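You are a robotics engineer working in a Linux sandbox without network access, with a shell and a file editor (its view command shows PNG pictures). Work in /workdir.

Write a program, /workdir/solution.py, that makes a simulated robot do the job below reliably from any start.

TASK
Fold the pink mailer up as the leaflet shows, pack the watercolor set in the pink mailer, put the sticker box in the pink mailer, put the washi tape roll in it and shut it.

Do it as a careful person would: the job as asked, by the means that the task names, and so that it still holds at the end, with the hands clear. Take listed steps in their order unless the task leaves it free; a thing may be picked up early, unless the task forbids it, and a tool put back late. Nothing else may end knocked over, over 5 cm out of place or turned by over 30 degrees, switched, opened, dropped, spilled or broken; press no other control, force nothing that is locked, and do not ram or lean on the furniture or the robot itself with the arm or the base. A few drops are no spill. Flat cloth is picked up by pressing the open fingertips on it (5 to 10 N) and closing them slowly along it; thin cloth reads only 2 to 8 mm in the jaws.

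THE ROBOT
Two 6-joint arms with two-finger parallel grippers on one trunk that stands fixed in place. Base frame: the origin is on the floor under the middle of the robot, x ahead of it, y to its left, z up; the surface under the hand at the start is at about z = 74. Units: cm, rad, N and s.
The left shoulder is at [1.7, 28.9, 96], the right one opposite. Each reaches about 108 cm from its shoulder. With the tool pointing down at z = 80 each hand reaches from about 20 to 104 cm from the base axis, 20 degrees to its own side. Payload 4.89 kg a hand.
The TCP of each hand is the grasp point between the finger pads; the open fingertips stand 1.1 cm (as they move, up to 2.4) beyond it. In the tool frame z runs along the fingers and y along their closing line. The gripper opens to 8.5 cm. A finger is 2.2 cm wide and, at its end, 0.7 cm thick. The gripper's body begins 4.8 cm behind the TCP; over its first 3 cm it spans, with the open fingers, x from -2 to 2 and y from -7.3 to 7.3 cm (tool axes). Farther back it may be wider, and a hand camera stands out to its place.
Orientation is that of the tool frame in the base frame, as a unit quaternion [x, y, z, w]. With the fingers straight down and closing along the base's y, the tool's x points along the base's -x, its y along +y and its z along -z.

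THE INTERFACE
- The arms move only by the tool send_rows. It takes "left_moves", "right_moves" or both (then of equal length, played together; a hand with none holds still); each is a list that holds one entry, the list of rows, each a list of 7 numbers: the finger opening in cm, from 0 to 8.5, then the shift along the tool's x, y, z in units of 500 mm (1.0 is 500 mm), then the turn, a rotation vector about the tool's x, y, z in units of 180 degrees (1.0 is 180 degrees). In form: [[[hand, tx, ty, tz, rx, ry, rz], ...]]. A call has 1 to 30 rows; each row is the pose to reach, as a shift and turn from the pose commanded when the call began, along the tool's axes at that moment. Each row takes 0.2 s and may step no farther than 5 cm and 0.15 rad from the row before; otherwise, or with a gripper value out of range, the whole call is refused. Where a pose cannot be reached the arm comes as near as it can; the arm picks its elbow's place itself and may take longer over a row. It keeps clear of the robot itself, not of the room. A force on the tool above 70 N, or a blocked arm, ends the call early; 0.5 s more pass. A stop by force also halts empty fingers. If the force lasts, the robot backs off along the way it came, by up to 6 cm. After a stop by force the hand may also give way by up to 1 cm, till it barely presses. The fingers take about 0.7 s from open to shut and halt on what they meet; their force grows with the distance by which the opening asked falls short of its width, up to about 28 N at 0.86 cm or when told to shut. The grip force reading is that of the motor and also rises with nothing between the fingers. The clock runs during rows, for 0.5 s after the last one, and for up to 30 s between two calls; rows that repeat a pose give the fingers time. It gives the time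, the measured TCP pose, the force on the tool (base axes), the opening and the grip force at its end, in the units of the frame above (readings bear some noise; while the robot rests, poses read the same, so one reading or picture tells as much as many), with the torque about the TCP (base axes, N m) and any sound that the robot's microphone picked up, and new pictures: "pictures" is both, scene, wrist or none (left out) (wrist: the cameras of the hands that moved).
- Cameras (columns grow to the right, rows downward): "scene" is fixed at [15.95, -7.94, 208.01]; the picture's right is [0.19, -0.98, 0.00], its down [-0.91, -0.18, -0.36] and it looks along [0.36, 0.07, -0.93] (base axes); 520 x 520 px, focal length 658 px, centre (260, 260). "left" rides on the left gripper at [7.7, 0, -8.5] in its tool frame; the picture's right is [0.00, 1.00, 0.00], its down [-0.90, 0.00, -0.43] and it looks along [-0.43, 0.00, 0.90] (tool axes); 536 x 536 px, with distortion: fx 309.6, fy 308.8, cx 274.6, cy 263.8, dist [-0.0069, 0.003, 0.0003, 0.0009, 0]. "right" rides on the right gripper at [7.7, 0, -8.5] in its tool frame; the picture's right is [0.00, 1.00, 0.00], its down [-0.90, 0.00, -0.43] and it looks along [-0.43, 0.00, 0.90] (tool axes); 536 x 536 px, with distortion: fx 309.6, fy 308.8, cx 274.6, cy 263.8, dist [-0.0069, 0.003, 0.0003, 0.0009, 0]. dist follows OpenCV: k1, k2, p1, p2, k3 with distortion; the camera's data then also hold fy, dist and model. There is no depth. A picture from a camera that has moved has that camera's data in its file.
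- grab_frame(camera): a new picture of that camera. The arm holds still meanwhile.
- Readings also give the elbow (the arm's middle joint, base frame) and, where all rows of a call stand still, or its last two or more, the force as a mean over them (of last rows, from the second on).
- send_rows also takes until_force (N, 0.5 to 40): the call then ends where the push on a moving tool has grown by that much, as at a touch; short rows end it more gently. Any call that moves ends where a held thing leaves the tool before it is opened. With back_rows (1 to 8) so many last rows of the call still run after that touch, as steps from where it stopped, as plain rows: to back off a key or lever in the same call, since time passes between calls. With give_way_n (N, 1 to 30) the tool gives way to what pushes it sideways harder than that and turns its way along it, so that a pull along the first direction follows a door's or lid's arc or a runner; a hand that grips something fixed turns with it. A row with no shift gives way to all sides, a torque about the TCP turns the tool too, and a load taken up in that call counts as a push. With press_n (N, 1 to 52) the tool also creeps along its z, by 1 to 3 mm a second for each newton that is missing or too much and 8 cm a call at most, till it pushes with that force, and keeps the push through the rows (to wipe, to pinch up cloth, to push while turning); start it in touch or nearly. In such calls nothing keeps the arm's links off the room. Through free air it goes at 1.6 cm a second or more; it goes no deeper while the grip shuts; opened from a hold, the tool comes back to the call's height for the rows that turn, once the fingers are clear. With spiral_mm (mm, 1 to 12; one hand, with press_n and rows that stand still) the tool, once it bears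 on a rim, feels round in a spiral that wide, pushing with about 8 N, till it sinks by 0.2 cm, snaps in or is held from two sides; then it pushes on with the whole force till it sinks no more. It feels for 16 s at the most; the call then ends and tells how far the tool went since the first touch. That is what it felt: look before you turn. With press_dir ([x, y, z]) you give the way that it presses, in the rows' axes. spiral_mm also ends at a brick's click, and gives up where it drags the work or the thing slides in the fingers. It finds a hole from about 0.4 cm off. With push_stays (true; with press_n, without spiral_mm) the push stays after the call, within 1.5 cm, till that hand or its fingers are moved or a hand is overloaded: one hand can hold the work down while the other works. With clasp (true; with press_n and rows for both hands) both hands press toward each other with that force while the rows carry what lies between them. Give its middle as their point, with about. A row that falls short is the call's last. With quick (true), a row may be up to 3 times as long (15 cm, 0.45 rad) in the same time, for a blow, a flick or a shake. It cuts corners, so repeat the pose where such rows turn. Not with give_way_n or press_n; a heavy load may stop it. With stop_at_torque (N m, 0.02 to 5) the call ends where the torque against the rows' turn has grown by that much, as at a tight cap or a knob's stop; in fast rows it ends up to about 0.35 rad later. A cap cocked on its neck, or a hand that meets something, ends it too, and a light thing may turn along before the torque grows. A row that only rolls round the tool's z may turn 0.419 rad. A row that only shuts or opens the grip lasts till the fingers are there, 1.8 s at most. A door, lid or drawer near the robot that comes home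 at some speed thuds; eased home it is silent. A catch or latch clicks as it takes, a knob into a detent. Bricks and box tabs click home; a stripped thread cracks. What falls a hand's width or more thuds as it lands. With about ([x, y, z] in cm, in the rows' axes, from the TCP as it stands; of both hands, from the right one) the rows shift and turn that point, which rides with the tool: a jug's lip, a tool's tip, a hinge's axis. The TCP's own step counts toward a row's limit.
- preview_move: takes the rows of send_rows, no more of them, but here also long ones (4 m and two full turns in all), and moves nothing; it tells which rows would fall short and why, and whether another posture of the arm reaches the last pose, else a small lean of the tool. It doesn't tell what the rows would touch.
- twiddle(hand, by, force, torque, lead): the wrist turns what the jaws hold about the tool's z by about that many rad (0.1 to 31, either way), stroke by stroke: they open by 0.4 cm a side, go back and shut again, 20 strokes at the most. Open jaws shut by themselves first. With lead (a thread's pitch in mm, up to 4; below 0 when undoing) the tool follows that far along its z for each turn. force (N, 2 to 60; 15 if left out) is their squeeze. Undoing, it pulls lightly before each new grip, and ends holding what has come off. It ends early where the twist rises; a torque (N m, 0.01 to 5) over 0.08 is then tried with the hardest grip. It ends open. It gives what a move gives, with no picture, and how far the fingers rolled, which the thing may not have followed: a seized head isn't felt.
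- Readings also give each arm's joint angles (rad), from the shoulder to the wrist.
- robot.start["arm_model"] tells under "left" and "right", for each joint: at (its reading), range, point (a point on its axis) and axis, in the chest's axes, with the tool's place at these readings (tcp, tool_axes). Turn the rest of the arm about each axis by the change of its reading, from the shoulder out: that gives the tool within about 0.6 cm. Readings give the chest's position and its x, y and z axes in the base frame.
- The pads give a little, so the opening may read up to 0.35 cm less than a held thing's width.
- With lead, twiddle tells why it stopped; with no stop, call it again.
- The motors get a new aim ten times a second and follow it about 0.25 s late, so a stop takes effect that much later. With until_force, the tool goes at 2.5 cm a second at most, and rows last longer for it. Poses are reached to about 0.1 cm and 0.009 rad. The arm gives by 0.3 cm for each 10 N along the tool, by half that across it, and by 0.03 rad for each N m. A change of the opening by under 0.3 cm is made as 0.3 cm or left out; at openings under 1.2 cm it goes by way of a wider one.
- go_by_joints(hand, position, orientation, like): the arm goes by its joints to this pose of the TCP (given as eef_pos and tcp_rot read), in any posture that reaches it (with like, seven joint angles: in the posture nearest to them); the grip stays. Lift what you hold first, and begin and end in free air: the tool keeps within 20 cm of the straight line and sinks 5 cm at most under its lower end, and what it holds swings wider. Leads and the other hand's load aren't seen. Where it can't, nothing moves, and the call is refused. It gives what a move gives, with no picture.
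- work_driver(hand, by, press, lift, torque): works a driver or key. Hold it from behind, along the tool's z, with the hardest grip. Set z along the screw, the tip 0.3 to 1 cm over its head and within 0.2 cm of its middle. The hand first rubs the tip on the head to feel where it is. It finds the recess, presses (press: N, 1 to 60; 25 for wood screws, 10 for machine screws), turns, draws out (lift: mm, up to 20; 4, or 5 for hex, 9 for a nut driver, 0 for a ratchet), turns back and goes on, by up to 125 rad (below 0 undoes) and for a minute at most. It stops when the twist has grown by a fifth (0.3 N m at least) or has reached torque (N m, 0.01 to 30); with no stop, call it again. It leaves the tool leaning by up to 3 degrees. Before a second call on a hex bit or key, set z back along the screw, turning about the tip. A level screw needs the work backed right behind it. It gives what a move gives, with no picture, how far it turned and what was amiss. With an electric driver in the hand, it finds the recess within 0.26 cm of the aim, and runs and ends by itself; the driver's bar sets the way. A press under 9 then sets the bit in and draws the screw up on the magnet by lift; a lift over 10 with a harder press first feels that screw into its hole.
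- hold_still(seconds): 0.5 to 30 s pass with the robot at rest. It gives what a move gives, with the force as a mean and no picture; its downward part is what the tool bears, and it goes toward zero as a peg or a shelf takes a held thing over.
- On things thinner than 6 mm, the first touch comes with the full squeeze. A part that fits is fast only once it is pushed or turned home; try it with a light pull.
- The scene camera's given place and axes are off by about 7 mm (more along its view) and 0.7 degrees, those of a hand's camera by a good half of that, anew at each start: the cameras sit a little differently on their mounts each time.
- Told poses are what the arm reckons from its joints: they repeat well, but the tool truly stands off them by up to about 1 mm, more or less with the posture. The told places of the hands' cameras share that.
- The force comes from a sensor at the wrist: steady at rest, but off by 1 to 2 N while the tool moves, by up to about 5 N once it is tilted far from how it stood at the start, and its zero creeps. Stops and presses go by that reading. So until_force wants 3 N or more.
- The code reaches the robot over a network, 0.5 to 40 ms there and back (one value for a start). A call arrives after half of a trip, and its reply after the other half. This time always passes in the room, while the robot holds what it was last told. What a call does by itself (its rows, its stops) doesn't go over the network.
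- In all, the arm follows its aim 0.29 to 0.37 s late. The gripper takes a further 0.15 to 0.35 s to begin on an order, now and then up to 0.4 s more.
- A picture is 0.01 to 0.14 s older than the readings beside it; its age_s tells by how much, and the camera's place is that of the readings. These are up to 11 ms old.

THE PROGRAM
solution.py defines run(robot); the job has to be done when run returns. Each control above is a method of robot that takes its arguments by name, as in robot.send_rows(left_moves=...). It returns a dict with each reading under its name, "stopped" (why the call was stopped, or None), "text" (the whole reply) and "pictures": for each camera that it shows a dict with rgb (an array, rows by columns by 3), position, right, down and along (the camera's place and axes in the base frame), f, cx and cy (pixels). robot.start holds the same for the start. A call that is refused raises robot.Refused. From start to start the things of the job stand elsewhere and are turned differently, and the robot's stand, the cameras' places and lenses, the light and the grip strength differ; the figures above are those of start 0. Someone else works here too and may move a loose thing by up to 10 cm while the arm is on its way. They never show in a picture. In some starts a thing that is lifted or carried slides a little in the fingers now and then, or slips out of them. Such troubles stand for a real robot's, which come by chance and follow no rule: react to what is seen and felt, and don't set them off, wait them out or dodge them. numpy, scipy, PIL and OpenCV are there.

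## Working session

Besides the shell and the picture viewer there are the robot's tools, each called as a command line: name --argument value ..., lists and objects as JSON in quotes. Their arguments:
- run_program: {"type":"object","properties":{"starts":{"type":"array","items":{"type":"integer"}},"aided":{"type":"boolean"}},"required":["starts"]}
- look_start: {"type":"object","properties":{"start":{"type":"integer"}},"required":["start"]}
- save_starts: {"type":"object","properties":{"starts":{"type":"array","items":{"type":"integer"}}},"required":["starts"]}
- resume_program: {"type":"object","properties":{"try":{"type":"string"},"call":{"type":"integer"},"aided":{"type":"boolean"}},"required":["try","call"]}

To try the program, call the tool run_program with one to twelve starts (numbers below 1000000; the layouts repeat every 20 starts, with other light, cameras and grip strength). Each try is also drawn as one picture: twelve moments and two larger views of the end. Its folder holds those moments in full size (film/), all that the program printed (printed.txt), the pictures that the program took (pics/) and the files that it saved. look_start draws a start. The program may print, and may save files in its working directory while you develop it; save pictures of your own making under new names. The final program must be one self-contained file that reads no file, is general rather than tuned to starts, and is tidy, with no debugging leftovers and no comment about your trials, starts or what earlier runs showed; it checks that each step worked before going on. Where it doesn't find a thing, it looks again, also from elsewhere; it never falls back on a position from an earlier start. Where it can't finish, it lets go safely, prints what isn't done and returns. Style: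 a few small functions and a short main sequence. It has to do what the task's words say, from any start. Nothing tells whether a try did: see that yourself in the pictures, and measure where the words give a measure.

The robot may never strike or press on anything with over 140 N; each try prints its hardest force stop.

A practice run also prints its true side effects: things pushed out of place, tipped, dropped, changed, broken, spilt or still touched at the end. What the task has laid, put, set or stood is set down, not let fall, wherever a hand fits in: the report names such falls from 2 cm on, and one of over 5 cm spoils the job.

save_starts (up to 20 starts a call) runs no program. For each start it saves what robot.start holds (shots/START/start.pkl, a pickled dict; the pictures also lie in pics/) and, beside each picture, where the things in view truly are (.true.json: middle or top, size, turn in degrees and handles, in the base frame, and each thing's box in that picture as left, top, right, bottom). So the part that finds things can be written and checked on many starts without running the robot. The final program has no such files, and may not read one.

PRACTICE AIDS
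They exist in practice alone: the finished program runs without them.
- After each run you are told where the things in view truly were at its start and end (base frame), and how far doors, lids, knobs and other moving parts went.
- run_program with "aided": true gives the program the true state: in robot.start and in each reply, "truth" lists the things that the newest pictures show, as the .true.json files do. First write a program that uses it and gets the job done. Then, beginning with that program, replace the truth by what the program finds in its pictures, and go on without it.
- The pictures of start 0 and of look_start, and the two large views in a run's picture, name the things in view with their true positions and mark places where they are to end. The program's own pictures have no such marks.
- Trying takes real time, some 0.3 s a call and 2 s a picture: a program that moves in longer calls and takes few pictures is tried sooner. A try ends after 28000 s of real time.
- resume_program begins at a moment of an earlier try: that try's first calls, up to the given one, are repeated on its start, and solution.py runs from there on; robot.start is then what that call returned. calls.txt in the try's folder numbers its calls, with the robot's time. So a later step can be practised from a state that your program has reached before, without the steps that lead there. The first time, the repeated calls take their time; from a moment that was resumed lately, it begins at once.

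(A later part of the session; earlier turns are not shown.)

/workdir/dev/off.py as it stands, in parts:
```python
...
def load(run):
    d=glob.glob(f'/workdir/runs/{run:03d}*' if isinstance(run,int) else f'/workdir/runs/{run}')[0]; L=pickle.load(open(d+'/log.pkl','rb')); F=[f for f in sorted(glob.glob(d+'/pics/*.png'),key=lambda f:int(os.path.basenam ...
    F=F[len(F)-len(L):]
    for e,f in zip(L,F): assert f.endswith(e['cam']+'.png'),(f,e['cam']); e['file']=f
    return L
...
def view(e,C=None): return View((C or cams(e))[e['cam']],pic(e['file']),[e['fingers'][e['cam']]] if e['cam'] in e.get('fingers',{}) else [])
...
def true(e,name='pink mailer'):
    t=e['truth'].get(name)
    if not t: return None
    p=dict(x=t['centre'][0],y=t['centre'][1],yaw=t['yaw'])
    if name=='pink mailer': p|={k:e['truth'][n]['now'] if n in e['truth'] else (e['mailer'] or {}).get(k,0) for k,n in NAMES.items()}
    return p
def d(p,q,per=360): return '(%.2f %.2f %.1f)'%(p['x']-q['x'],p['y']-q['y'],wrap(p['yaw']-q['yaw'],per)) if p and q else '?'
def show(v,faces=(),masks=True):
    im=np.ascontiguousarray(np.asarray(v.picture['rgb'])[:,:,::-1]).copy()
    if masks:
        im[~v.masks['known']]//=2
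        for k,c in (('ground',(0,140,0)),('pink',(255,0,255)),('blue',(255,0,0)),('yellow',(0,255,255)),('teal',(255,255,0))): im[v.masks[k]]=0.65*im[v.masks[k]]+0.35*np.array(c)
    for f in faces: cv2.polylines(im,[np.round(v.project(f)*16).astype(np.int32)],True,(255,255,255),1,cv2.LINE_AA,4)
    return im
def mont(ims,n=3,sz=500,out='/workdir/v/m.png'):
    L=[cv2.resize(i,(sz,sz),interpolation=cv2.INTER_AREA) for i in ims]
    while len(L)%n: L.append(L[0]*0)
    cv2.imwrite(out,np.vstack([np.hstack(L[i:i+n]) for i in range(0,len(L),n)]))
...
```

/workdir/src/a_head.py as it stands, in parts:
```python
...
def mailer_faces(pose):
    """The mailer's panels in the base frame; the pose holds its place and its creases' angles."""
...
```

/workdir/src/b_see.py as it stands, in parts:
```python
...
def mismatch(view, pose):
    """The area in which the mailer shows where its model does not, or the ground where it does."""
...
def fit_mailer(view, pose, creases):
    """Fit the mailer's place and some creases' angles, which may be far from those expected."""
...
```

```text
truly, at the end (base frame, cm): pink mailer middle [55.3, 2.8, 74.1], turned -89.0 degrees; watercolor set middle [58.2, 2.7, 75.1], turned -90.0 degrees; pink mailer inside top [55.7, 2.8, 74.3], turned -89.0 degrees; pink mailer left wall top middle [55.2, 11.3, 80.7], turned to 87.2 degrees (shut 90.0, open 0.0); pink mailer right wall top middle [55.4, -5.7, 80.7], turned to 90.4 degrees (shut 90.0, open 0.0); pink mailer left outer wall middle [55.2, 11.6, 77.4], turned to 89.6 degrees (shut 90.0, open 0.0); pink mailer right outer wall middle [55.4, -6.1, 77.4], turned to 89.6 degrees (shut 90.0, open 0.0); pink mailer left lid wing middle [55.3, 10.5, 78.0], turned to 89.1 degrees (shut 90.0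, open 0.0); pink mailer right lid wing middle [55.5, -4.9, 78.0], turned to 90.1 degrees (shut 90.0, open 0.0); pink mailer left inner wall middle [55.2, 10.9, 77.5], turned to 92.2 degrees (shut 90.0, open 0.0); pink mailer right inner wall middle [55.3, -5.4, 77.4], turned to 89.0 degrees (shut 90.0, open 0.0); cup lid middle [53.0, 44.0, 75.1], turned 90.0 degrees; cup lid middle [61.2, 44.0, 75.1], turned 90.0 degrees; pink mailer lid middle [55.3, 2.8, 80.4], turned to 91.5 degrees (shut 90.0, open 0.0); cup lid middle [69.4, 44.0, 75.1], turned 90.0 degrees; pink mailer back wall middle [60.9, 2.8, 77.4], turned to 90.9 degrees (shut 90.0, open 0.0)
truly, parts that move: pink mailer left back ear turns from 90 (shut) to 0 (open) degrees: 0 at the start, -22 to 157.8 on the way, 89.5 at the end; pink mailer left lid wing turns from 90 (shut) to 0 (open) degrees: 0 at the start, 0 to 151.2 on the way, 89.1 at the end; pink mailer left inner wall turns from 90 (shut) to 0 (open) degrees: 0 at the start, 0 to 108.8 on the way, 92.2 at the end; pink mailer left wall top turns from 90 (shut) to 0 (open) degrees: 0 at the start, 0 to 88.5 on the way, 87.2 at the end; pink mailer left outer wall turns from 90 (shut) to 0 (open) degrees: -0 at the start, -0 to 90.5 on the way, 89.6 at the end; pink mailer right front ear turns from 90 (shut) to 0 (open) degrees: -0 at the start, -27.9 to 158.3 on the way, 89.5 at the end; pink mailer right inner wall turns from 90 (shut) to 0 (open) degrees: 0 at the start, 0 to 106.2 on the way, 89 at the end; pink mailer right wall top turns from 90 (shut) to 0 (open) degrees: 0 at the start, 0 to 99 on the way, 90.4 at the end
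 16 survey edge 44.81 (0.09 0.03 -0.2) (0.09 0.16 -0.0) (0.10 0.13 -0.9) (0.12 0.09 0.0)
    goal y 2 []
    packed water [0.  2.9 1.1] yaw 0 tilt 0
    packed stick [ 3.6 -1.9  1.1] yaw 0 tilt 0
    packed water [0.  2.9 1.1] yaw 0 tilt 0
    packed stick [ 3.6 -1.9  1.1] yaw 0 tilt 0
    packed washi [-3.5 -1.9  1.1] yaw 33 tilt 0
   stop stopped in row 20 (right hand): the arm was blocked; the commanded pose is now the measured one call 259 bend_flap<fold
trouble: stopped in row 20 (right hand): the arm was blocked; the commanded pose is now the measured one
final lid=92
end t638 calls 292 real 3106 14:57

start 42: the program ran to its end; ended at 714 s after 326 calls; force stops 0; side effects: none; picture: runs/039_start42/film.png
truly, at the start (base frame, cm): pink mailer middle [70.0, -3.8, 74.1], turned -70.0 degrees; watercolor set middle [76.4, 18.6, 74.8], turned 21.0 degrees; pink mailer inside top [70.3, -3.6, 74.3], turned -70.0 degrees; sticker box middle [71.3, -42.9, 74.8], turned 48.0 degrees; washi tape roll middle [62.6, -29.1, 74.8], turned 109.0 degrees; pink mailer left inner wall middle [63.5, 14.3, 74.1], turned to 0.0 degrees (shut 90.0, open 0.0); pink mailer left wall top middle [64.7, 11.0, 74.1], turned to 0.0 degrees (shut 90.0, open 0.0); pink mailer left outer wall middle [65.9, 7.6, 74.1], turned to -0.0 degrees (shut 90.0, open 0.0); pink mailer left front ear middle [58.0, 3.6, 74.1], turned to -0.0 degrees (shut 90.0, open 0.0); pink mailer left back ear middle [74.5, 9.6, 74.1], turned to 0.0 degrees (shut 90.0, open 0.0); cup lid middle [63.0, 34.0, 75.1], turned 90.0 degrees; cup lid middle [71.2, 34.0, 75.1], turned 90.0 degrees; pink mailer left lid wing middle [83.2, 11.7, 74.1], turned to 0.0 degrees (shut 90.0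, open 0.0); cup lid middle [79.4, 34.0, 75.1], turned 90.0 degrees; pink mailer right inner wall middle [76.5, -21.8, 74.1], turned to 0.0 degrees (shut 90.0, open 0.0); pink mailer front wall middle [61.6, -6.8, 74.1], turned to 0.0 degrees (shut 90.0, open 0.0)
truly, at the end (base frame, cm): pink mailer middle [62.7, -3.8, 74.1], turned -86.0 degrees; watercolor set middle [65.6, -3.6, 75.1], turned 94.0 degrees; pink mailer inside top [63.1, -3.8, 74.3], turned -86.0 degrees; pink mailer left wall top middle [62.1, 4.7, 80.7], turned to 88.6 degrees (shut 90.0, open 0.0); pink mailer right wall top middle [63.2, -12.3, 80.7], turned to 82.4 degrees (shut 90.0, open 0.0); pink mailer left outer wall middle [62.1, 5.0, 77.4], turned to 89.6 degrees (shut 90.0, open 0.0); pink mailer right outer wall middle [63.2, -12.6, 77.4], turned to 89.6 degrees (shut 90.0, open 0.0); pink mailer left lid wing middle [62.3, 3.9, 78.0], turned to 90.0 degrees (shut 90.0, open 0.0); pink mailer right lid wing middle [63.3, -11.5, 78.0], turned to 90.6 degrees (shut 90.0, open 0.0); pink mailer left inner wall middle [62.2, 4.3, 77.5], turned to 90.8 degrees (shut 90.0, open 0.0); pink mailer right front ear middle [60.0, -12.5, 77.3], turned to 89.5 degrees (shut 90.0, open 0.0); pink mailer right inner wall middle [63.2, -11.9, 77.5], turned to 96.9 degrees (shut 90.0, open 0.0); cup lid middle [63.0, 34.0, 75.1], turned 90.0 degrees; pink mailer left front ear middle [59.0, 4.5, 77.3], turned to 89.5 degrees (shut 90.0, open 0.0); cup lid middle [71.2, 34.0, 75.1], turned 90.0 degrees; pink mailer lid middle [62.7, -3.8, 80.4], turned to 91.4 degrees (shut 90.0, open 0.0)
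truly, parts that move: pink mailer left inner wall turns from 90 (shut) to 0 (open) degrees: 0 at the start, 0 to 108 on the way, 90.8 at the end; pink mailer left wall top turns from 90 (shut) to 0 (open) degrees: 0 at the start, 0 to 89.8 on the way, 88.6 at the end; pink mailer left outer wall turns from 90 (shut) to 0 (open) degrees: -0 at the start, -0 to 90.5 on the way, 89.6 at the end; pink mailer left front ear turns from 90 (shut) to 0 (open) degrees: -0 at the start, -26.9 to 161.5 on the way, 89.5 at the end; pink mailer left back ear turns from 90 (shut) to 0 (open) degrees: 0 at the start, -22.6 to 158.7 on the way, 89.5 at the end; pink mailer left lid wing turns from 90 (shut) to 0 (open) degrees: 0 at the start, 0 to 155.6 on the way, 90 at the end; pink mailer right inner wall turns from 90 (shut) to 0 (open) degrees: 0 at the start, 0 to 99.1 on the way, 96.9 at the end; pink mailer front wall turns from 90 (shut) to 0 (open) degrees: 0 at the start, -0.7 to 146.1 on the way, 89.4 at the end
 16 survey edge 54.77 (0.04 0.02 -0.2) (-0.05 -0.17 -0.2) (0.18 0.10 -0.7) (0.15 0.01 0.0)
    goal y -4 ['water', 'washi']
    packed water [-0.   2.9  1.1] yaw 0 tilt 0
    packed stick [ 3.7 -2.1  1.1] yaw -4 tilt 0
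    packed water [-0.   2.9  1.1] yaw 0 tilt 0
    packed stick [ 3.7 -2.1  1.1] yaw -4 tilt 0
    packed washi [-3.6 -1.8  1.1] yaw 20 tilt 0
final lid=91 rwt=82 riw=97
end t714 calls 326 real 3368 14:58

start 45: the program ran to its end; ended at 718 s after 321 calls; force stops 0; side effects: none; picture: runs/039_start45/film.png
truly, at the start (base frame, cm): pink mailer middle [66.9, 2.8, 74.1], turned -161.0 degrees; watercolor set middle [56.9, 22.5, 74.8], turned 165.0 degrees; pink mailer inside top [67.0, 2.5, 74.3], turned -161.0 degrees; sticker box middle [56.7, -29.8, 74.8], turned 173.0 degrees; washi tape roll middle [68.6, -36.1, 74.8], turned 133.0 degrees; cup lid middle [66.2, 34.0, 75.1], turned 90.0 degrees; pink mailer left front ear middle [74.5, 14.7, 74.1], turned to -0.0 degrees (shut 90.0, open 0.0); cup lid middle [74.4, 34.0, 75.1], turned 90.0 degrees; cup lid middle [58.0, 34.0, 75.1], turned 90.0 degrees; pink mailer front wall middle [64.0, 11.2, 74.1], turned to 0.0 degrees (shut 90.0, open 0.0); pink mailer right lid wing middle [63.1, -17.1, 74.1], turned to 0.0 degrees (shut 90.0, open 0.0); pink mailer tuck flap middle [75.3, -21.8, 74.1], turned to -0.0 degrees (shut 90.0, open 0.0); poaching cup middle [66.2, 42.5, 75.8], turned -90.0 degrees; cup lid middle [82.6, 34.0, 75.1], turned 90.0 degrees; poaching cup middle [74.4, 42.5, 75.8], turned -90.0 degrees; poaching cup middle [58.0, 42.5, 75.8], turned -90.0 degrees
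truly, at the end (base frame, cm): pink mailer middle [57.9, 0.4, 74.1], turned -90.0 degrees; watercolor set middle [60.8, 0.4, 75.1], turned 90.0 degrees; pink mailer inside top [58.3, 0.4, 74.3], turned -90.0 degrees; pink mailer left wall top middle [57.9, 8.9, 80.7], turned to 89.6 degrees (shut 90.0, open 0.0); pink mailer right wall top middle [57.9, -8.2, 80.7], turned to 88.7 degrees (shut 90.0, open 0.0); cup lid middle [58.0, 34.0, 75.1], turned 90.0 degrees; pink mailer left outer wall middle [57.9, 9.2, 77.4], turned to 89.6 degrees (shut 90.0, open 0.0); pink mailer right outer wall middle [57.9, -8.5, 77.4], turned to 89.6 degrees (shut 90.0, open 0.0); pink mailer left lid wing middle [58.1, 8.0, 78.0], turned to 91.9 degrees (shut 90.0, open 0.0); pink mailer right lid wing middle [58.0, -7.3, 78.0], turned to 89.6 degrees (shut 90.0, open 0.0); pink mailer left inner wall middle [57.9, 8.5, 77.5], turned to 89.8 degrees (shut 90.0, open 0.0); pink mailer left front ear middle [54.7, 8.9, 77.3], turned to 89.5 degrees (shut 90.0, open 0.0); pink mailer right inner wall middle [57.9, -7.8, 77.5], turned to 90.7 degrees (shut 90.0, open 0.0); pink mailer right front ear middle [54.7, -8.1, 77.3], turned to 89.5 degrees (shut 90.0, open 0.0); cup lid middle [74.4, 34.0, 75.1], turned 90.0 degrees; pink mailer lid middle [57.9, 0.4, 80.4], turned to 91.5 degrees (shut 90.0, open 0.0)
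truly, parts that move: pink mailer left front ear turns from 90 (shut) to 0 (open) degrees: -0 at the start, -24.3 to 163 on the way, 89.5 at the end; pink mailer front wall turns from 90 (shut) to 0 (open) degrees: 0 at the start, -0.7 to 145.2 on the way, 89.4 at the end; pink mailer right lid wing turns from 90 (shut) to 0 (open) degrees: 0 at the start, 0 to 155.1 on the way, 89.6 at the end; pink mailer tuck flap turns from 90 (shut) to 0 (open) degrees: -0 at the start, -0 to 118.5 on the way, 88.1 at the end; pink mailer lid turns from 90 (shut) to 0 (open) degrees: -0 at the start, -36.1 to 91.5 on the way, 91.5 at the end; pink mailer right back ear turns from 90 (shut) to 0 (open) degrees: 0 at the start, -15.1 to 159.7 on the way, 89.5 at the end; pink mailer back wall turns from 90 (shut) to 0 (open) degrees: -0 at the start, -0.7 to 144.6 on the way, 90.9 at the end; pink mailer left lid wing turns from 90 (shut) to 0 (open) degrees: 0 at the start, 0 to 158.8 on the way, 91.9 at the end
 16 survey edge 49.65 (-0.08 0.07 0.0) (0.04 0.10 0.4) (0.08 -0.05 -0.2) (-0.01 -0.03 0.0)
    goal y 0 ['water']
    load water (-0.22 0.12 0.2) dz -0.05 tilt 1 w 7.22 f 19
    packed water [0.  3.  1.1] yaw 0 tilt 0
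    packed stick [ 3.8 -1.8  1.1] yaw -1 tilt 0
    packed water [-0.1  3.   1.1] yaw 0 tilt 0
    packed stick [ 3.8 -1.7  1.1] yaw 0 tilt 0
    packed washi [-3.5 -1.8  1.1] yaw 43 tilt 0
final lid=92
end t718 calls 321 real 3237 14:57

start 46: the program ran to its end; ended at 484 s after 205 calls; force stops 0; side effects: none; picture: runs/039_start46/film.png
truly, at the start (base frame, cm): pink mailer middle [59.2, -10.8, 74.1], turned 134.0 degrees; watercolor set middle [70.1, 12.2, 74.8], turned 26.0 degrees; pink mailer inside top [58.9, -11.1, 74.3], turned 134.0 degrees; sticker box middle [80.5, -39.0, 74.8], turned -121.0 degrees; washi tape roll middle [49.5, -51.4, 74.8], turned -149.0 degrees; pink mailer right front ear middle [57.8, 3.2, 74.1], turned to -0.0 degrees (shut 90.0, open 0.0); pink mailer right wall top middle [48.3, 0.4, 74.1], turned to 0.0 degrees (shut 90.0, open 0.0); pink mailer right outer wall middle [50.8, -2.2, 74.1], turned to -0.0 degrees (shut 90.0, open 0.0); pink mailer right inner wall middle [45.8, 2.9, 74.1], turned to 0.0 degrees (shut 90.0, open 0.0); pink mailer tuck flap middle [40.6, -29.0, 74.1], turned to -0.0 degrees (shut 90.0, open 0.0); pink mailer front wall middle [65.6, -4.6, 74.1], turned to 0.0 degrees (shut 90.0, open 0.0); pink mailer left lid wing middle [53.6, -30.4, 74.1], turned to 0.0 degrees (shut 90.0, open 0.0); pink mailer right back ear middle [45.2, -9.1, 74.1], turned to 0.0 degrees (shut 90.0, open 0.0); pink mailer lid middle [46.6, -23.1, 74.1], turned to -0.0 degrees (shut 90.0, open 0.0); cup lid middle [56.2, 29.0, 75.1], turned 90.0 degrees; pink mailer back wall middle [52.8, -17.1, 74.1], turned to -0.0 degrees (shut 90.0, open 0.0)
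truly, at the end (base frame, cm): pink mailer middle [42.3, 0.3, 74.1], turned -93.0 degrees; watercolor set middle [81.4, 17.9, 74.8], turned 90.0 degrees; pink mailer inside top [42.7, 0.2, 74.3], turned -93.0 degrees; sticker box middle [80.5, -39.0, 74.8], turned -121.0 degrees; washi tape roll middle [49.5, -51.4, 74.8], turned -149.0 degrees; pink mailer right lid wing middle [50.4, -10.2, 85.7], turned to 0.1 degrees (shut 90.0, open 0.0); pink mailer left lid wing middle [51.3, 10.0, 85.7], turned to 0.0 degrees (shut 90.0, open 0.0); cup lid middle [48.0, 29.0, 75.1], turned 90.0 degrees; pink mailer left wall top middle [42.7, 8.8, 80.8], turned to 69.5 degrees (shut 90.0, open 0.0); pink mailer right inner wall middle [41.4, -18.9, 74.2], turned to -0.0 degrees (shut 90.0, open 0.0); pink mailer tuck flap middle [53.9, -0.3, 93.5], turned to 1.0 degrees (shut 90.0, open 0.0); pink mailer right wall top middle [41.6, -15.4, 74.2], turned to -0.0 degrees (shut 90.0, open 0.0); pink mailer right back ear middle [45.5, -8.3, 77.6], turned to 91.0 degrees (shut 90.0, open 0.0); poaching cup middle [48.0, 37.5, 75.8], turned -90.0 degrees; pink mailer right front ear middle [38.7, -7.9, 77.3], turned to 93.5 degrees (shut 90.0, open 0.0); pink mailer right outer wall middle [41.8, -11.8, 74.2], turned to 0.0 degrees (shut 90.0, open 0.0)
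truly, parts that move: pink mailer right front ear turns from 90 (shut) to 0 (open) degrees: -0 at the start, -27.9 to 161.4 on the way, 93.5 at the end; pink mailer right wall top turns from 90 (shut) to 0 (open) degrees: 0 at the start, 0 to 0 on the way, -0 at the end; pink mailer right outer wall turns from 90 (shut) to 0 (open) degrees: -0 at the start, -0 to -0 on the way, 0 at the end; pink mailer right inner wall turns from 90 (shut) to 0 (open) degrees: 0 at the start, 0 to 0 on the way, -0 at the end; pink mailer tuck flap turns from 90 (shut) to 0 (open) degrees: -0 at the start, -0 to 1.1 on the way, 1 at the end; pink mailer front wall turns from 90 (shut) to 0 (open) degrees: 0 at the start, -0.8 to 146.9 on the way, 89.4 at the end; pink mailer left lid wing turns from 90 (shut) to 0 (open) degrees: 0 at the start, 0 to 0 on the way, 0 at the end; pink mailer right back ear turns from 90 (shut) to 0 (open) degrees: 0 at the start, -15.1 to 157.4 on the way, 91 at the end
 24 survey edge 39.59 (-0.10 -0.09 0.2) (-0.11 0.06 1.3) (0.01 -0.03 -1.4) (0.02 0.01 0.0)
    goal y 0 ['water']
Gave up (the mailer is not clearly seen): the mailer is not folded up; the watercolor set is not packed; the sticker box is not packed; the washi tape roll is not packed; the mailer is not shut
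final bw=82 lid=-14 tf=1 lwt=70 liw=109 llw=0 rfe=94 row=0 rwt=-0 riw=-0 rlw=0
end t484 calls 205 real 2039 14:58

start 55: the program ran to its end; ended at 800 s after 400 calls; force stops 2, the hardest at 70 N; side effects: none; picture: runs/039_start55/film.png
truly, at the start (base frame, cm): pink mailer middle [61.7, -9.4, 74.1], turned 61.0 degrees; watercolor set middle [56.9, 21.4, 74.8], turned -118.0 degrees; pink mailer inside top [61.4, -9.2, 74.3], turned 61.0 degrees; sticker box middle [74.6, -34.4, 74.8], turned -120.0 degrees; washi tape roll middle [56.0, -36.9, 74.8], turned 115.0 degrees; pink mailer left inner wall middle [52.4, -26.2, 74.1], turned to 0.0 degrees (shut 90.0, open 0.0); pink mailer left wall top middle [54.1, -23.1, 74.1], turned to 0.0 degrees (shut 90.0, open 0.0); pink mailer left front ear middle [64.0, -23.2, 74.1], turned to -0.0 degrees (shut 90.0, open 0.0); pink mailer left outer wall middle [55.8, -20.0, 74.1], turned to -0.0 degrees (shut 90.0, open 0.0); pink mailer right lid wing middle [51.1, 8.0, 74.1], turned to 0.0 degrees (shut 90.0, open 0.0); pink mailer left back ear middle [48.7, -14.8, 74.1], turned to 0.0 degrees (shut 90.0, open 0.0); pink mailer right back ear middle [59.4, 4.5, 74.1], turned to 0.0 degrees (shut 90.0, open 0.0); pink mailer front wall middle [69.5, -13.7, 74.1], turned to 0.0 degrees (shut 90.0, open 0.0); pink mailer lid middle [46.3, -0.8, 74.1], turned to -0.0 degrees (shut 90.0, open 0.0); pink mailer right wall top middle [69.3, 4.4, 74.1], turned to 0.0 degrees (shut 90.0, open 0.0); pink mailer right outer wall middle [67.6, 1.2, 74.1], turned to -0.0 degrees (shut 90.0, open 0.0)
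truly, at the end (base frame, cm): pink mailer middle [54.7, 0.0, 74.1], turned -94.0 degrees; watercolor set middle [57.7, -0.1, 75.1], turned -94.0 degrees; pink mailer inside top [55.1, 0.0, 74.3], turned -94.0 degrees; pink mailer left wall top middle [55.4, 8.5, 80.7], turned to 87.9 degrees (shut 90.0, open 0.0); pink mailer right wall top middle [54.1, -8.5, 80.7], turned to 90.3 degrees (shut 90.0, open 0.0); cup lid middle [56.2, 34.0, 75.1], turned 90.0 degrees; cup lid middle [48.0, 34.0, 75.1], turned 90.0 degrees; pink mailer left outer wall middle [55.4, 8.8, 77.4], turned to 89.6 degrees (shut 90.0, open 0.0); pink mailer right outer wall middle [54.0, -8.8, 77.4], turned to 89.6 degrees (shut 90.0, open 0.0); pink mailer left lid wing middle [55.4, 7.6, 78.0], turned to 91.7 degrees (shut 90.0, open 0.0); pink mailer right lid wing middle [54.3, -7.7, 78.0], turned to 90.2 degrees (shut 90.0, open 0.0); pink mailer left inner wall middle [55.3, 8.1, 77.5], turned to 91.4 degrees (shut 90.0, open 0.0); pink mailer right inner wall middle [54.1, -8.1, 77.4], turned to 89.1 degrees (shut 90.0, open 0.0); pink mailer right front ear middle [50.9, -8.3, 77.3], turned to 89.5 degrees (shut 90.0, open 0.0); cup lid middle [64.4, 34.0, 75.1], turned 90.0 degrees; poaching cup middle [56.2, 42.5, 75.8], turned -90.0 degrees
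truly, parts that move: pink mailer left inner wall turns from 90 (shut) to 0 (open) degrees: 0 at the start, 0 to 108.3 on the way, 91.4 at the end; pink mailer left wall top turns from 90 (shut) to 0 (open) degrees: 0 at the start, 0 to 89 on the way, 87.9 at the end; pink mailer left front ear turns from 90 (shut) to 0 (open) degrees: -0 at the start, -27.5 to 160 on the way, 89.5 at the end; pink mailer left outer wall turns from 90 (shut) to 0 (open) degrees: -0 at the start, -0 to 90.4 on the way, 89.6 at the end; pink mailer right lid wing turns from 90 (shut) to 0 (open) degrees: 0 at the start, 0 to 156.3 on the way, 90.2 at the end; pink mailer left back ear turns from 90 (shut) to 0 (open) degrees: 0 at the start, -22.4 to 158.9 on the way, 89.5 at the end; pink mailer right back ear turns from 90 (shut) to 0 (open) degrees: 0 at the start, -14.8 to 159.3 on the way, 89.5 at the end; pink mailer front wall turns from 90 (shut) to 0 (open) degrees: 0 at the start, -0.7 to 146.3 on the way, 89.3 at the end
 16 survey edge 39.70 (-0.02 0.04 0.1) (0.09 -0.09 -0.2) (0.31 -0.32 -1.0) (0.08 -0.27 0.0)
    goal y 0 ['water']
   stop stopped in row 2 (right hand): the force on the tool passed its limit at 70 N (the readings are from after the call 46 stroke<slide_to_edge
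trouble: stopped in row 2 (right hand): the force on the tool passed its limit at 70 N (the readings are from after the stop); the commanded pose is now the measured one
    goal y 0 []
   stop stopped in row 2 (right hand): the force on the tool passed its limit at 70 N (the readings are from after the call 65 stroke<slide_to_edge
trouble: stopped in row 2 (right hand): the force on the tool passed its limit at 70 N (the readings are from after the stop); the commanded pose is now the measured one
    goal y 0 []
    packed water [-0.1  3.   1.1] yaw 0 tilt 0
    packed stick [ 3.8 -1.8  1.1] yaw 1 tilt 0
trouble: the washi tape roll is not in the hand
    packed water [-0.1  3.   1.1] yaw 0 tilt 0
    packed stick [ 3.8 -1.8  1.1] yaw 0 tilt 0
    packed washi [-3.5 -1.8  1.1] yaw 16 tilt 0
final lid=91
end t800 calls 400 real 3661 14:58

start 43: the program ran to its end; ended at 375 s after 170 calls; force stops 0; side effects: none; picture: runs/039_start43/film.png
truly, at the start (base frame, cm): pink mailer middle [59.8, 6.1, 74.1], turned -14.0 degrees; watercolor set middle [44.7, 28.9, 74.8], turned 177.0 degrees; pink mailer inside top [59.9, 6.5, 74.3], turned -14.0 degrees; sticker box middle [44.8, -18.2, 74.8], turned 157.0 degrees; washi tape roll middle [61.9, -17.5, 74.8], turned -7.0 degrees; pink mailer lid middle [64.2, 23.2, 74.1], turned to -0.0 degrees (shut 90.0, open 0.0); pink mailer tuck flap middle [66.3, 31.3, 74.1], turned to -0.0 degrees (shut 90.0, open 0.0); pink mailer back wall middle [62.1, 14.8, 74.1], turned to -0.0 degrees (shut 90.0, open 0.0); pink mailer left lid wing middle [54.5, 25.7, 74.1], turned to 0.0 degrees (shut 90.0, open 0.0); pink mailer right lid wing middle [74.0, 20.7, 74.1], turned to 0.0 degrees (shut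 90.0, open 0.0); pink mailer left back ear middle [51.4, 17.4, 74.1], turned to 0.0 degrees (shut 90.0, open 0.0); pink mailer right back ear middle [72.7, 11.9, 74.1], turned to 0.0 degrees (shut 90.0, open 0.0); cup lid middle [64.4, 44.0, 75.1], turned 90.0 degrees; cup lid middle [56.2, 44.0, 75.1], turned 90.0 degrees; cup lid middle [72.6, 44.0, 75.1], turned 90.0 degrees; pink mailer left outer wall middle [48.1, 9.1, 74.1], turned to -0.0 degrees (shut 90.0, open 0.0)
truly, at the end (base frame, cm): pink mailer middle [42.3, -1.6, 74.1], turned -93.0 degrees; watercolor set middle [44.7, 28.9, 74.8], turned 177.0 degrees; pink mailer inside top [42.7, -1.6, 74.3], turned -93.0 degrees; sticker box middle [55.7, -28.6, 74.8], turned 91.0 degrees; washi tape roll middle [64.2, -27.1, 74.8], turned -7.0 degrees; pink mailer right lid wing middle [49.4, -12.1, 85.9], turned to 0.0 degrees (shut 90.0, open 0.0); pink mailer left lid wing middle [50.4, 8.1, 85.9], turned to 0.0 degrees (shut 90.0, open 0.0); pink mailer tuck flap middle [52.4, -2.1, 93.9], turned to 1.0 degrees (shut 90.0, open 0.0); pink mailer right inner wall middle [41.4, -20.8, 74.2], turned to 0.0 degrees (shut 90.0, open 0.0); pink mailer left wall top middle [42.7, 6.9, 80.7], turned to 89.8 degrees (shut 90.0, open 0.0); pink mailer right back ear middle [45.2, -10.2, 77.4], turned to 90.3 degrees (shut 90.0, open 0.0); pink mailer right wall top middle [41.6, -17.3, 74.2], turned to -0.0 degrees (shut 90.0, open 0.0); pink mailer lid middle [49.9, -2.0, 85.9], turned to -14.8 degrees (shut 90.0, open 0.0); pink mailer right front ear middle [38.7, -9.7, 77.4], turned to 94.9 degrees (shut 90.0, open 0.0); pink mailer right outer wall middle [41.7, -13.7, 74.2], turned to 0.1 degrees (shut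 90.0, open 0.0); pink mailer left outer wall middle [42.8, 7.2, 77.4], turned to 89.6 degrees (shut 90.0, open 0.0)
truly, parts that move: pink mailer lid turns from 90 (shut) to 0 (open) degrees: -0 at the start, -32.5 to 7.5 on the way, -14.8 at the end; pink mailer tuck flap turns from 90 (shut) to 0 (open) degrees: -0 at the start, -0 to 1.1 on the way, 1 at the end; pink mailer back wall turns from 90 (shut) to 0 (open) degrees: -0 at the start, -0.5 to 144.9 on the way, 87.3 at the end; pink mailer left lid wing turns from 90 (shut) to 0 (open) degrees: 0 at the start, 0 to 0 on the way, 0 at the end; pink mailer right lid wing turns from 90 (shut) to 0 (open) degrees: 0 at the start, 0 to 0 on the way, 0 at the end; pink mailer left back ear turns from 90 (shut) to 0 (open) degrees: 0 at the start, -23.4 to 155.2 on the way, 89.5 at the end; pink mailer right back ear turns from 90 (shut) to 0 (open) degrees: 0 at the start, -15.3 to 156.5 on the way, 90.3 at the end; pink mailer left outer wall turns from 90 (shut) to 0 (open) degrees: -0 at the start, -0 to 90.5 on the way, 89.6 at the end
 16 survey edge 39.77 (-0.01 0.11 -0.6) (0.11 -0.13 0.0) (0.10 0.25 0.3) (0.00 0.09 0.0)
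    goal y -2 ['stick', 'washi']
    load washi (-0.17 0.13 0.0) dz 0.00 tilt 0 w 4.37 f 19
Gave up (the mailer is not clearly seen): the mailer is not folded up; the watercolor set is not packed; the sticker box is not packed; the washi tape roll is not packed; the mailer is not shut
final lid=-15 tf=1 llw=0 rfe=95 row=0 rwt=-0 riw=0 rlw=0
end t375 calls 170 real 1571 14:58

start 48: the program ran to its end; ended at 397 s after 152 calls; force stops 0; side effects: none; picture: runs/039_start48/film.png
truly, at the start (base frame, cm): pink mailer middle [74.4, 0.1, 74.1], turned -109.0 degrees; watercolor set middle [72.7, 34.5, 74.8], turned 46.0 degrees; pink mailer inside top [74.8, 0.0, 74.3], turned -109.0 degrees; sticker box middle [89.7, -25.7, 74.8], turned 166.0 degrees; washi tape roll middle [77.1, -23.9, 74.8], turned 180.0 degrees; pink mailer left front ear middle [69.7, 13.4, 74.1], turned to -0.0 degrees (shut 90.0, open 0.0); pink mailer front wall middle [66.1, 3.0, 74.1], turned to 0.0 degrees (shut 90.0, open 0.0); pink mailer right inner wall middle [68.3, -18.0, 74.1], turned to 0.0 degrees (shut 90.0, open 0.0); pink mailer right wall top middle [69.4, -14.7, 74.1], turned to 0.0 degrees (shut 90.0, open 0.0); pink mailer right outer wall middle [70.5, -11.3, 74.1], turned to -0.0 degrees (shut 90.0, open 0.0); pink mailer left outer wall middle [78.3, 11.6, 74.1], turned to -0.0 degrees (shut 90.0, open 0.0); pink mailer right front ear middle [62.6, -7.4, 74.1], turned to -0.0 degrees (shut 90.0, open 0.0); cup lid middle [63.0, 44.0, 75.1], turned 90.0 degrees; pink mailer left wall top middle [79.5, 15.0, 74.1], turned to 0.0 degrees (shut 90.0, open 0.0); pink mailer left inner wall middle [80.6, 18.3, 74.1], turned to 0.0 degrees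 (shut 90.0, open 0.0); pink mailer right back ear middle [79.2, -13.1, 74.1], turned to 0.0 degrees (shut 90.0, open 0.0)
truly, at the end (base frame, cm): pink mailer middle [57.6, -0.1, 74.1], turned -92.0 degrees; watercolor set middle [72.7, 34.5, 74.8], turned 46.0 degrees; pink mailer inside top [58.0, -0.1, 74.3], turned -92.0 degrees; sticker box middle [89.7, -25.7, 74.8], turned 166.0 degrees; washi tape roll middle [77.1, -23.9, 74.8], turned 180.0 degrees; pink mailer right lid wing middle [65.9, -10.4, 85.7], turned to 0.0 degrees (shut 90.0, open 0.0); pink mailer left lid wing middle [66.5, 9.8, 85.7], turned to 0.0 degrees (shut 90.0, open 0.0); pink mailer left wall top middle [57.8, 8.4, 80.8], turned to 69.7 degrees (shut 90.0, open 0.0); pink mailer right inner wall middle [57.1, -19.3, 74.2], turned to -0.0 degrees (shut 90.0, open 0.0); pink mailer tuck flap middle [69.3, -0.4, 93.5], turned to 1.0 degrees (shut 90.0, open 0.0); pink mailer right wall top middle [57.2, -15.8, 74.2], turned to -0.0 degrees (shut 90.0, open 0.0); pink mailer right back ear middle [60.9, -8.6, 77.6], turned to 92.1 degrees (shut 90.0, open 0.0); pink mailer right front ear middle [54.1, -8.4, 77.4], turned to 91.5 degrees (shut 90.0, open 0.0); pink mailer left outer wall middle [57.9, 8.8, 77.4], turned to 89.8 degrees (shut 90.0, open 0.0); pink mailer right outer wall middle [57.3, -12.2, 74.2], turned to 0.0 degrees (shut 90.0, open 0.0); pink mailer left inner wall middle [57.8, 8.0, 77.7], turned to 108.3 degrees (shut 90.0, open 0.0)
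truly, parts that move: pink mailer left front ear turns from 90 (shut) to 0 (open) degrees: -0 at the start, -26.5 to 162.1 on the way, 89.5 at the end; pink mailer front wall turns from 90 (shut) to 0 (open) degrees: 0 at the start, -0.8 to 146 on the way, 87.1 at the end; pink mailer right inner wall turns from 90 (shut) to 0 (open) degrees: 0 at the start, 0 to 0 on the way, -0 at the end; pink mailer right wall top turns from 90 (shut) to 0 (open) degrees: 0 at the start, 0 to 0 on the way, -0 at the end; pink mailer right outer wall turns from 90 (shut) to 0 (open) degrees: -0 at the start, -0 to 0.1 on the way, 0 at the end; pink mailer left outer wall turns from 90 (shut) to 0 (open) degrees: -0 at the start, -0 to 90.5 on the way, 89.8 at the end; pink mailer right front ear turns from 90 (shut) to 0 (open) degrees: -0 at the start, -26.5 to 158.7 on the way, 91.5 at the end; pink mailer left wall top turns from 90 (shut) to 0 (open) degrees: 0 at the start, 0 to 82.1 on the way, 69.7 at the end
 16 survey edge 54.82 (0.11 -0.05 0.1) (0.13 -0.17 0.3) (-0.01 0.11 -0.7) (0.03 -0.11 0.0)
    goal y 0 []
Gave up (the mailer is not clearly seen): the mailer is not folded up; the watercolor set is not packed; the sticker box is not packed; the washi tape roll is not packed; the mailer is not shut
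final bw=82 lid=-14 tf=1 lwt=70 liw=108 llw=0 row=0 rwt=-0 riw=-0 rlw=0
end t396 calls 152 real 1778 14:57
```

```bash
cd /workdir
for s in 51 46 48 55; do echo == $s; cat runs/039_start$s/full.txt | cut -c1-140; done; cd dev; python3 - <<'E'
exec(open('off.py').read())
ims=[]
for r in ('039_start51','039_start56','039_start46','039_start48','039_start57','039_start58'):
    L=load(r); i=[k for k,e in enumerate(L) if e['where'].startswith('see_mailer') and e['mailer'].get(('outer',-1),0)>50][0]
    e=L[i]; v=view(e); p,a=fit_mailer(v,e['mailer'],[('outer',-1)]); m=true(e)
    print(r,i,e['call'],'prior',d(e['mailer'],m),'fit',d(p,m),'ag %.0f mm %.1f true mm %.1f'%(a,mismatch(v,p),mismatch(v,m)),p['outer',-1],{k:round(x) for k,x in m.items() if abs(x-p.get(k,0))>4})
    ims.append(show(v,mailer_faces(p)))
mont(ims,3,520)
E
```

```text
== 51
19 t36 slide [57.6 5.9 -98] 
31 t55 slide [47.2 3.9 -90] 
46 t102 fold [46.6 4.0 -91] bw=81/82 lid=-13/-15 lbe=0/-9
57 t140 fold [46.7 4.0 -90] fw=89/87 lbe=0/-9 lfe=0/-13 rfe=0/-13
72 t184 fold [46.7 4.0 -90] bw=76/76 fw=83/80 lbe=0/-9 lfe=0/-13 rbe=100/91 rfe=111/93
87 t229 fold [46.8 4.0 -90] bw=74/75 fw=83/80 lbe=99/93 lfe=105/94 rbe=100/91 rfe=111/93
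== 46
27 t45 slide [59.2 -10.9 134] 
48 t77 slide [59.2 -10.9 134] 
60 t99 slide [55.7 6.0 180] 
72 t119 slide [41.1 0.7 262] 
84 t139 slide [42.0 0.1 269] 
99 t186 fold [41.5 0.2 269] bw=82/82 lid=-13/-15 lbe=0/-10
110 t225 fold [41.6 0.2 269] fw=89/87 lbe=0/-10 lfe=0/-13 rfe=0/-13
125 t271 fold [41.6 0.2 269] bw=76/77 fw=83/80 lbe=0/-10 lfe=0/-13 rbe=102/91 rfe=110/94
140 t317 fold [41.7 0.2 269] bw=76/76 fw=82/79 lbe=99/91 lfe=109/93 rbe=102/91 rfe=110/94
== 48
19 t36 slide [74.5 0.1 -109] 
31 t55 slide [57.3 -0.2 -90] 
46 t102 fold [56.9 -0.1 -90] bw=81/82 lid=-12/-14 lbe=0/-9
57 t141 fold [57.1 -0.1 -90] fw=89/87 lbe=0/-9 lfe=0/-12 rfe=0/-12
72 t187 fold [57.1 -0.1 -90] bw=74/75 fw=83/79 lbe=0/-9 lfe=0/-12 rbe=103/92 rfe=107/92
87 t232 fold [57.1 -0.2 -90] bw=76/77 fw=82/79 lbe=98/91 lfe=106/94 rbe=103/92 rfe=107/92
== 55
19 t36 slide [61.8 -9.4 61] 
40 t64 slide [61.8 -9.4 61] 
56 t87 fold_ [61.8 -9.4 61] 
59 t93 slide [61.7 -9.4 61] 
75 t115 fold_ [61.8 -9.4 61] 
78 t121 slide [61.8 -9.4 61] 
90 t140 slide [57.4 -7.9 15] 
102 t161 slide [56.3 -6.2 1] 
114 t180 slide [41.4 -0.8 -84] 
126 t199 slide [42.1 -0.4 -89] 
141 t245 fold [41.6 -0.4 -89] bw=81/81 lid=-14/-15 lbe=0/-9
152 t282 fold [41.7 -0.5 -89] fw=89/87 lbe=0/-9 lfe=0/-12 rfe=0/-12
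167 t327 fold [41.7 -0.4 -89] bw=74/74 fw=81/79 lbe=0/-9 lfe=0/-12 rbe=99/92 rfe=106/93
182 t373 fold [41.8 -0.4 -89] bw=75/75 fw=83/80 lbe=100/92 lfe=112/92 rbe=99/92 rfe=106/93
205 t428 fold [42.4 -0.3 -91](0.26 0.11 -0.3) mm9 low=91/90
228 t483 fold [42.6 -0.3 -88] row=88/90
237 t499 draw_ [54.3 -0.4 -92] lid=-13/-15
262 t536 pack [54.4 -0.4 -92] lid=-13/-15
287 t574 pack [54.4 -0.4 -92] lid=-13/-15
314 t610 pack [54.4 -0.4 -92] lid=-13/-15
339 t646 pack [54.4 -0.4 -92] lid=-13/-15
351 t679 fold [54.4 -0.3 -92] lid=-10/-13 rlw=97/90
363 t712 fold [54.3 -0.4 -92] lid=-10/-13 llw=93/92 rlw=97/90
378 t754 fold [54.7 -0.1 -95] lid=-17/-18 tf=60/62 rlw=97/90
394 t791 fold [54.6 -0.1 -94] mm10 lid=92/91 tf=80/88 rlw=97/90
039_start51 15 111 prior (-0.41 0.05 2.8) fit (0.28 0.11 -0.5) ag 88 mm 17.3 true mm 6.5 91.92759618641486 {}
039_start56 19 132 prior (-0.36 0.02 3.3) fit (0.35 0.09 -0.3) ag 101 mm 16.5 true mm 2.0 91.16720097516804 {}
039_start46 28 185 prior (-0.61 -0.10 2.1) fit (0.75 0.37 -2.0) ag 53 mm 57.7 true mm 0.0 93.68912218515408 {'yaw': -93, 'back': 82, ('top', -1): 70, ('inner', -1): 109}
039_start48 15 132 prior (-0.48 -0.06 2.1) fit (0.86 0.34 -2.5) ag 52 mm 85.0 true mm 5.2 94.00226652954738 {'back': 82, ('outer', -1): 90, ('top', -1): 70, ('inner', -1): 108}
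039_start57 15 111 prior (-0.41 0.03 2.3) fit (0.27 0.16 -0.7) ag 106 mm 11.6 true mm 0.0 91.36396405960433 {}
039_start58 15 111 prior (-0.33 -0.08 2.5) fit (0.31 0.17 -0.6) ag 106 mm 12.4 true mm 0.0 91.40019971303214 {}
```

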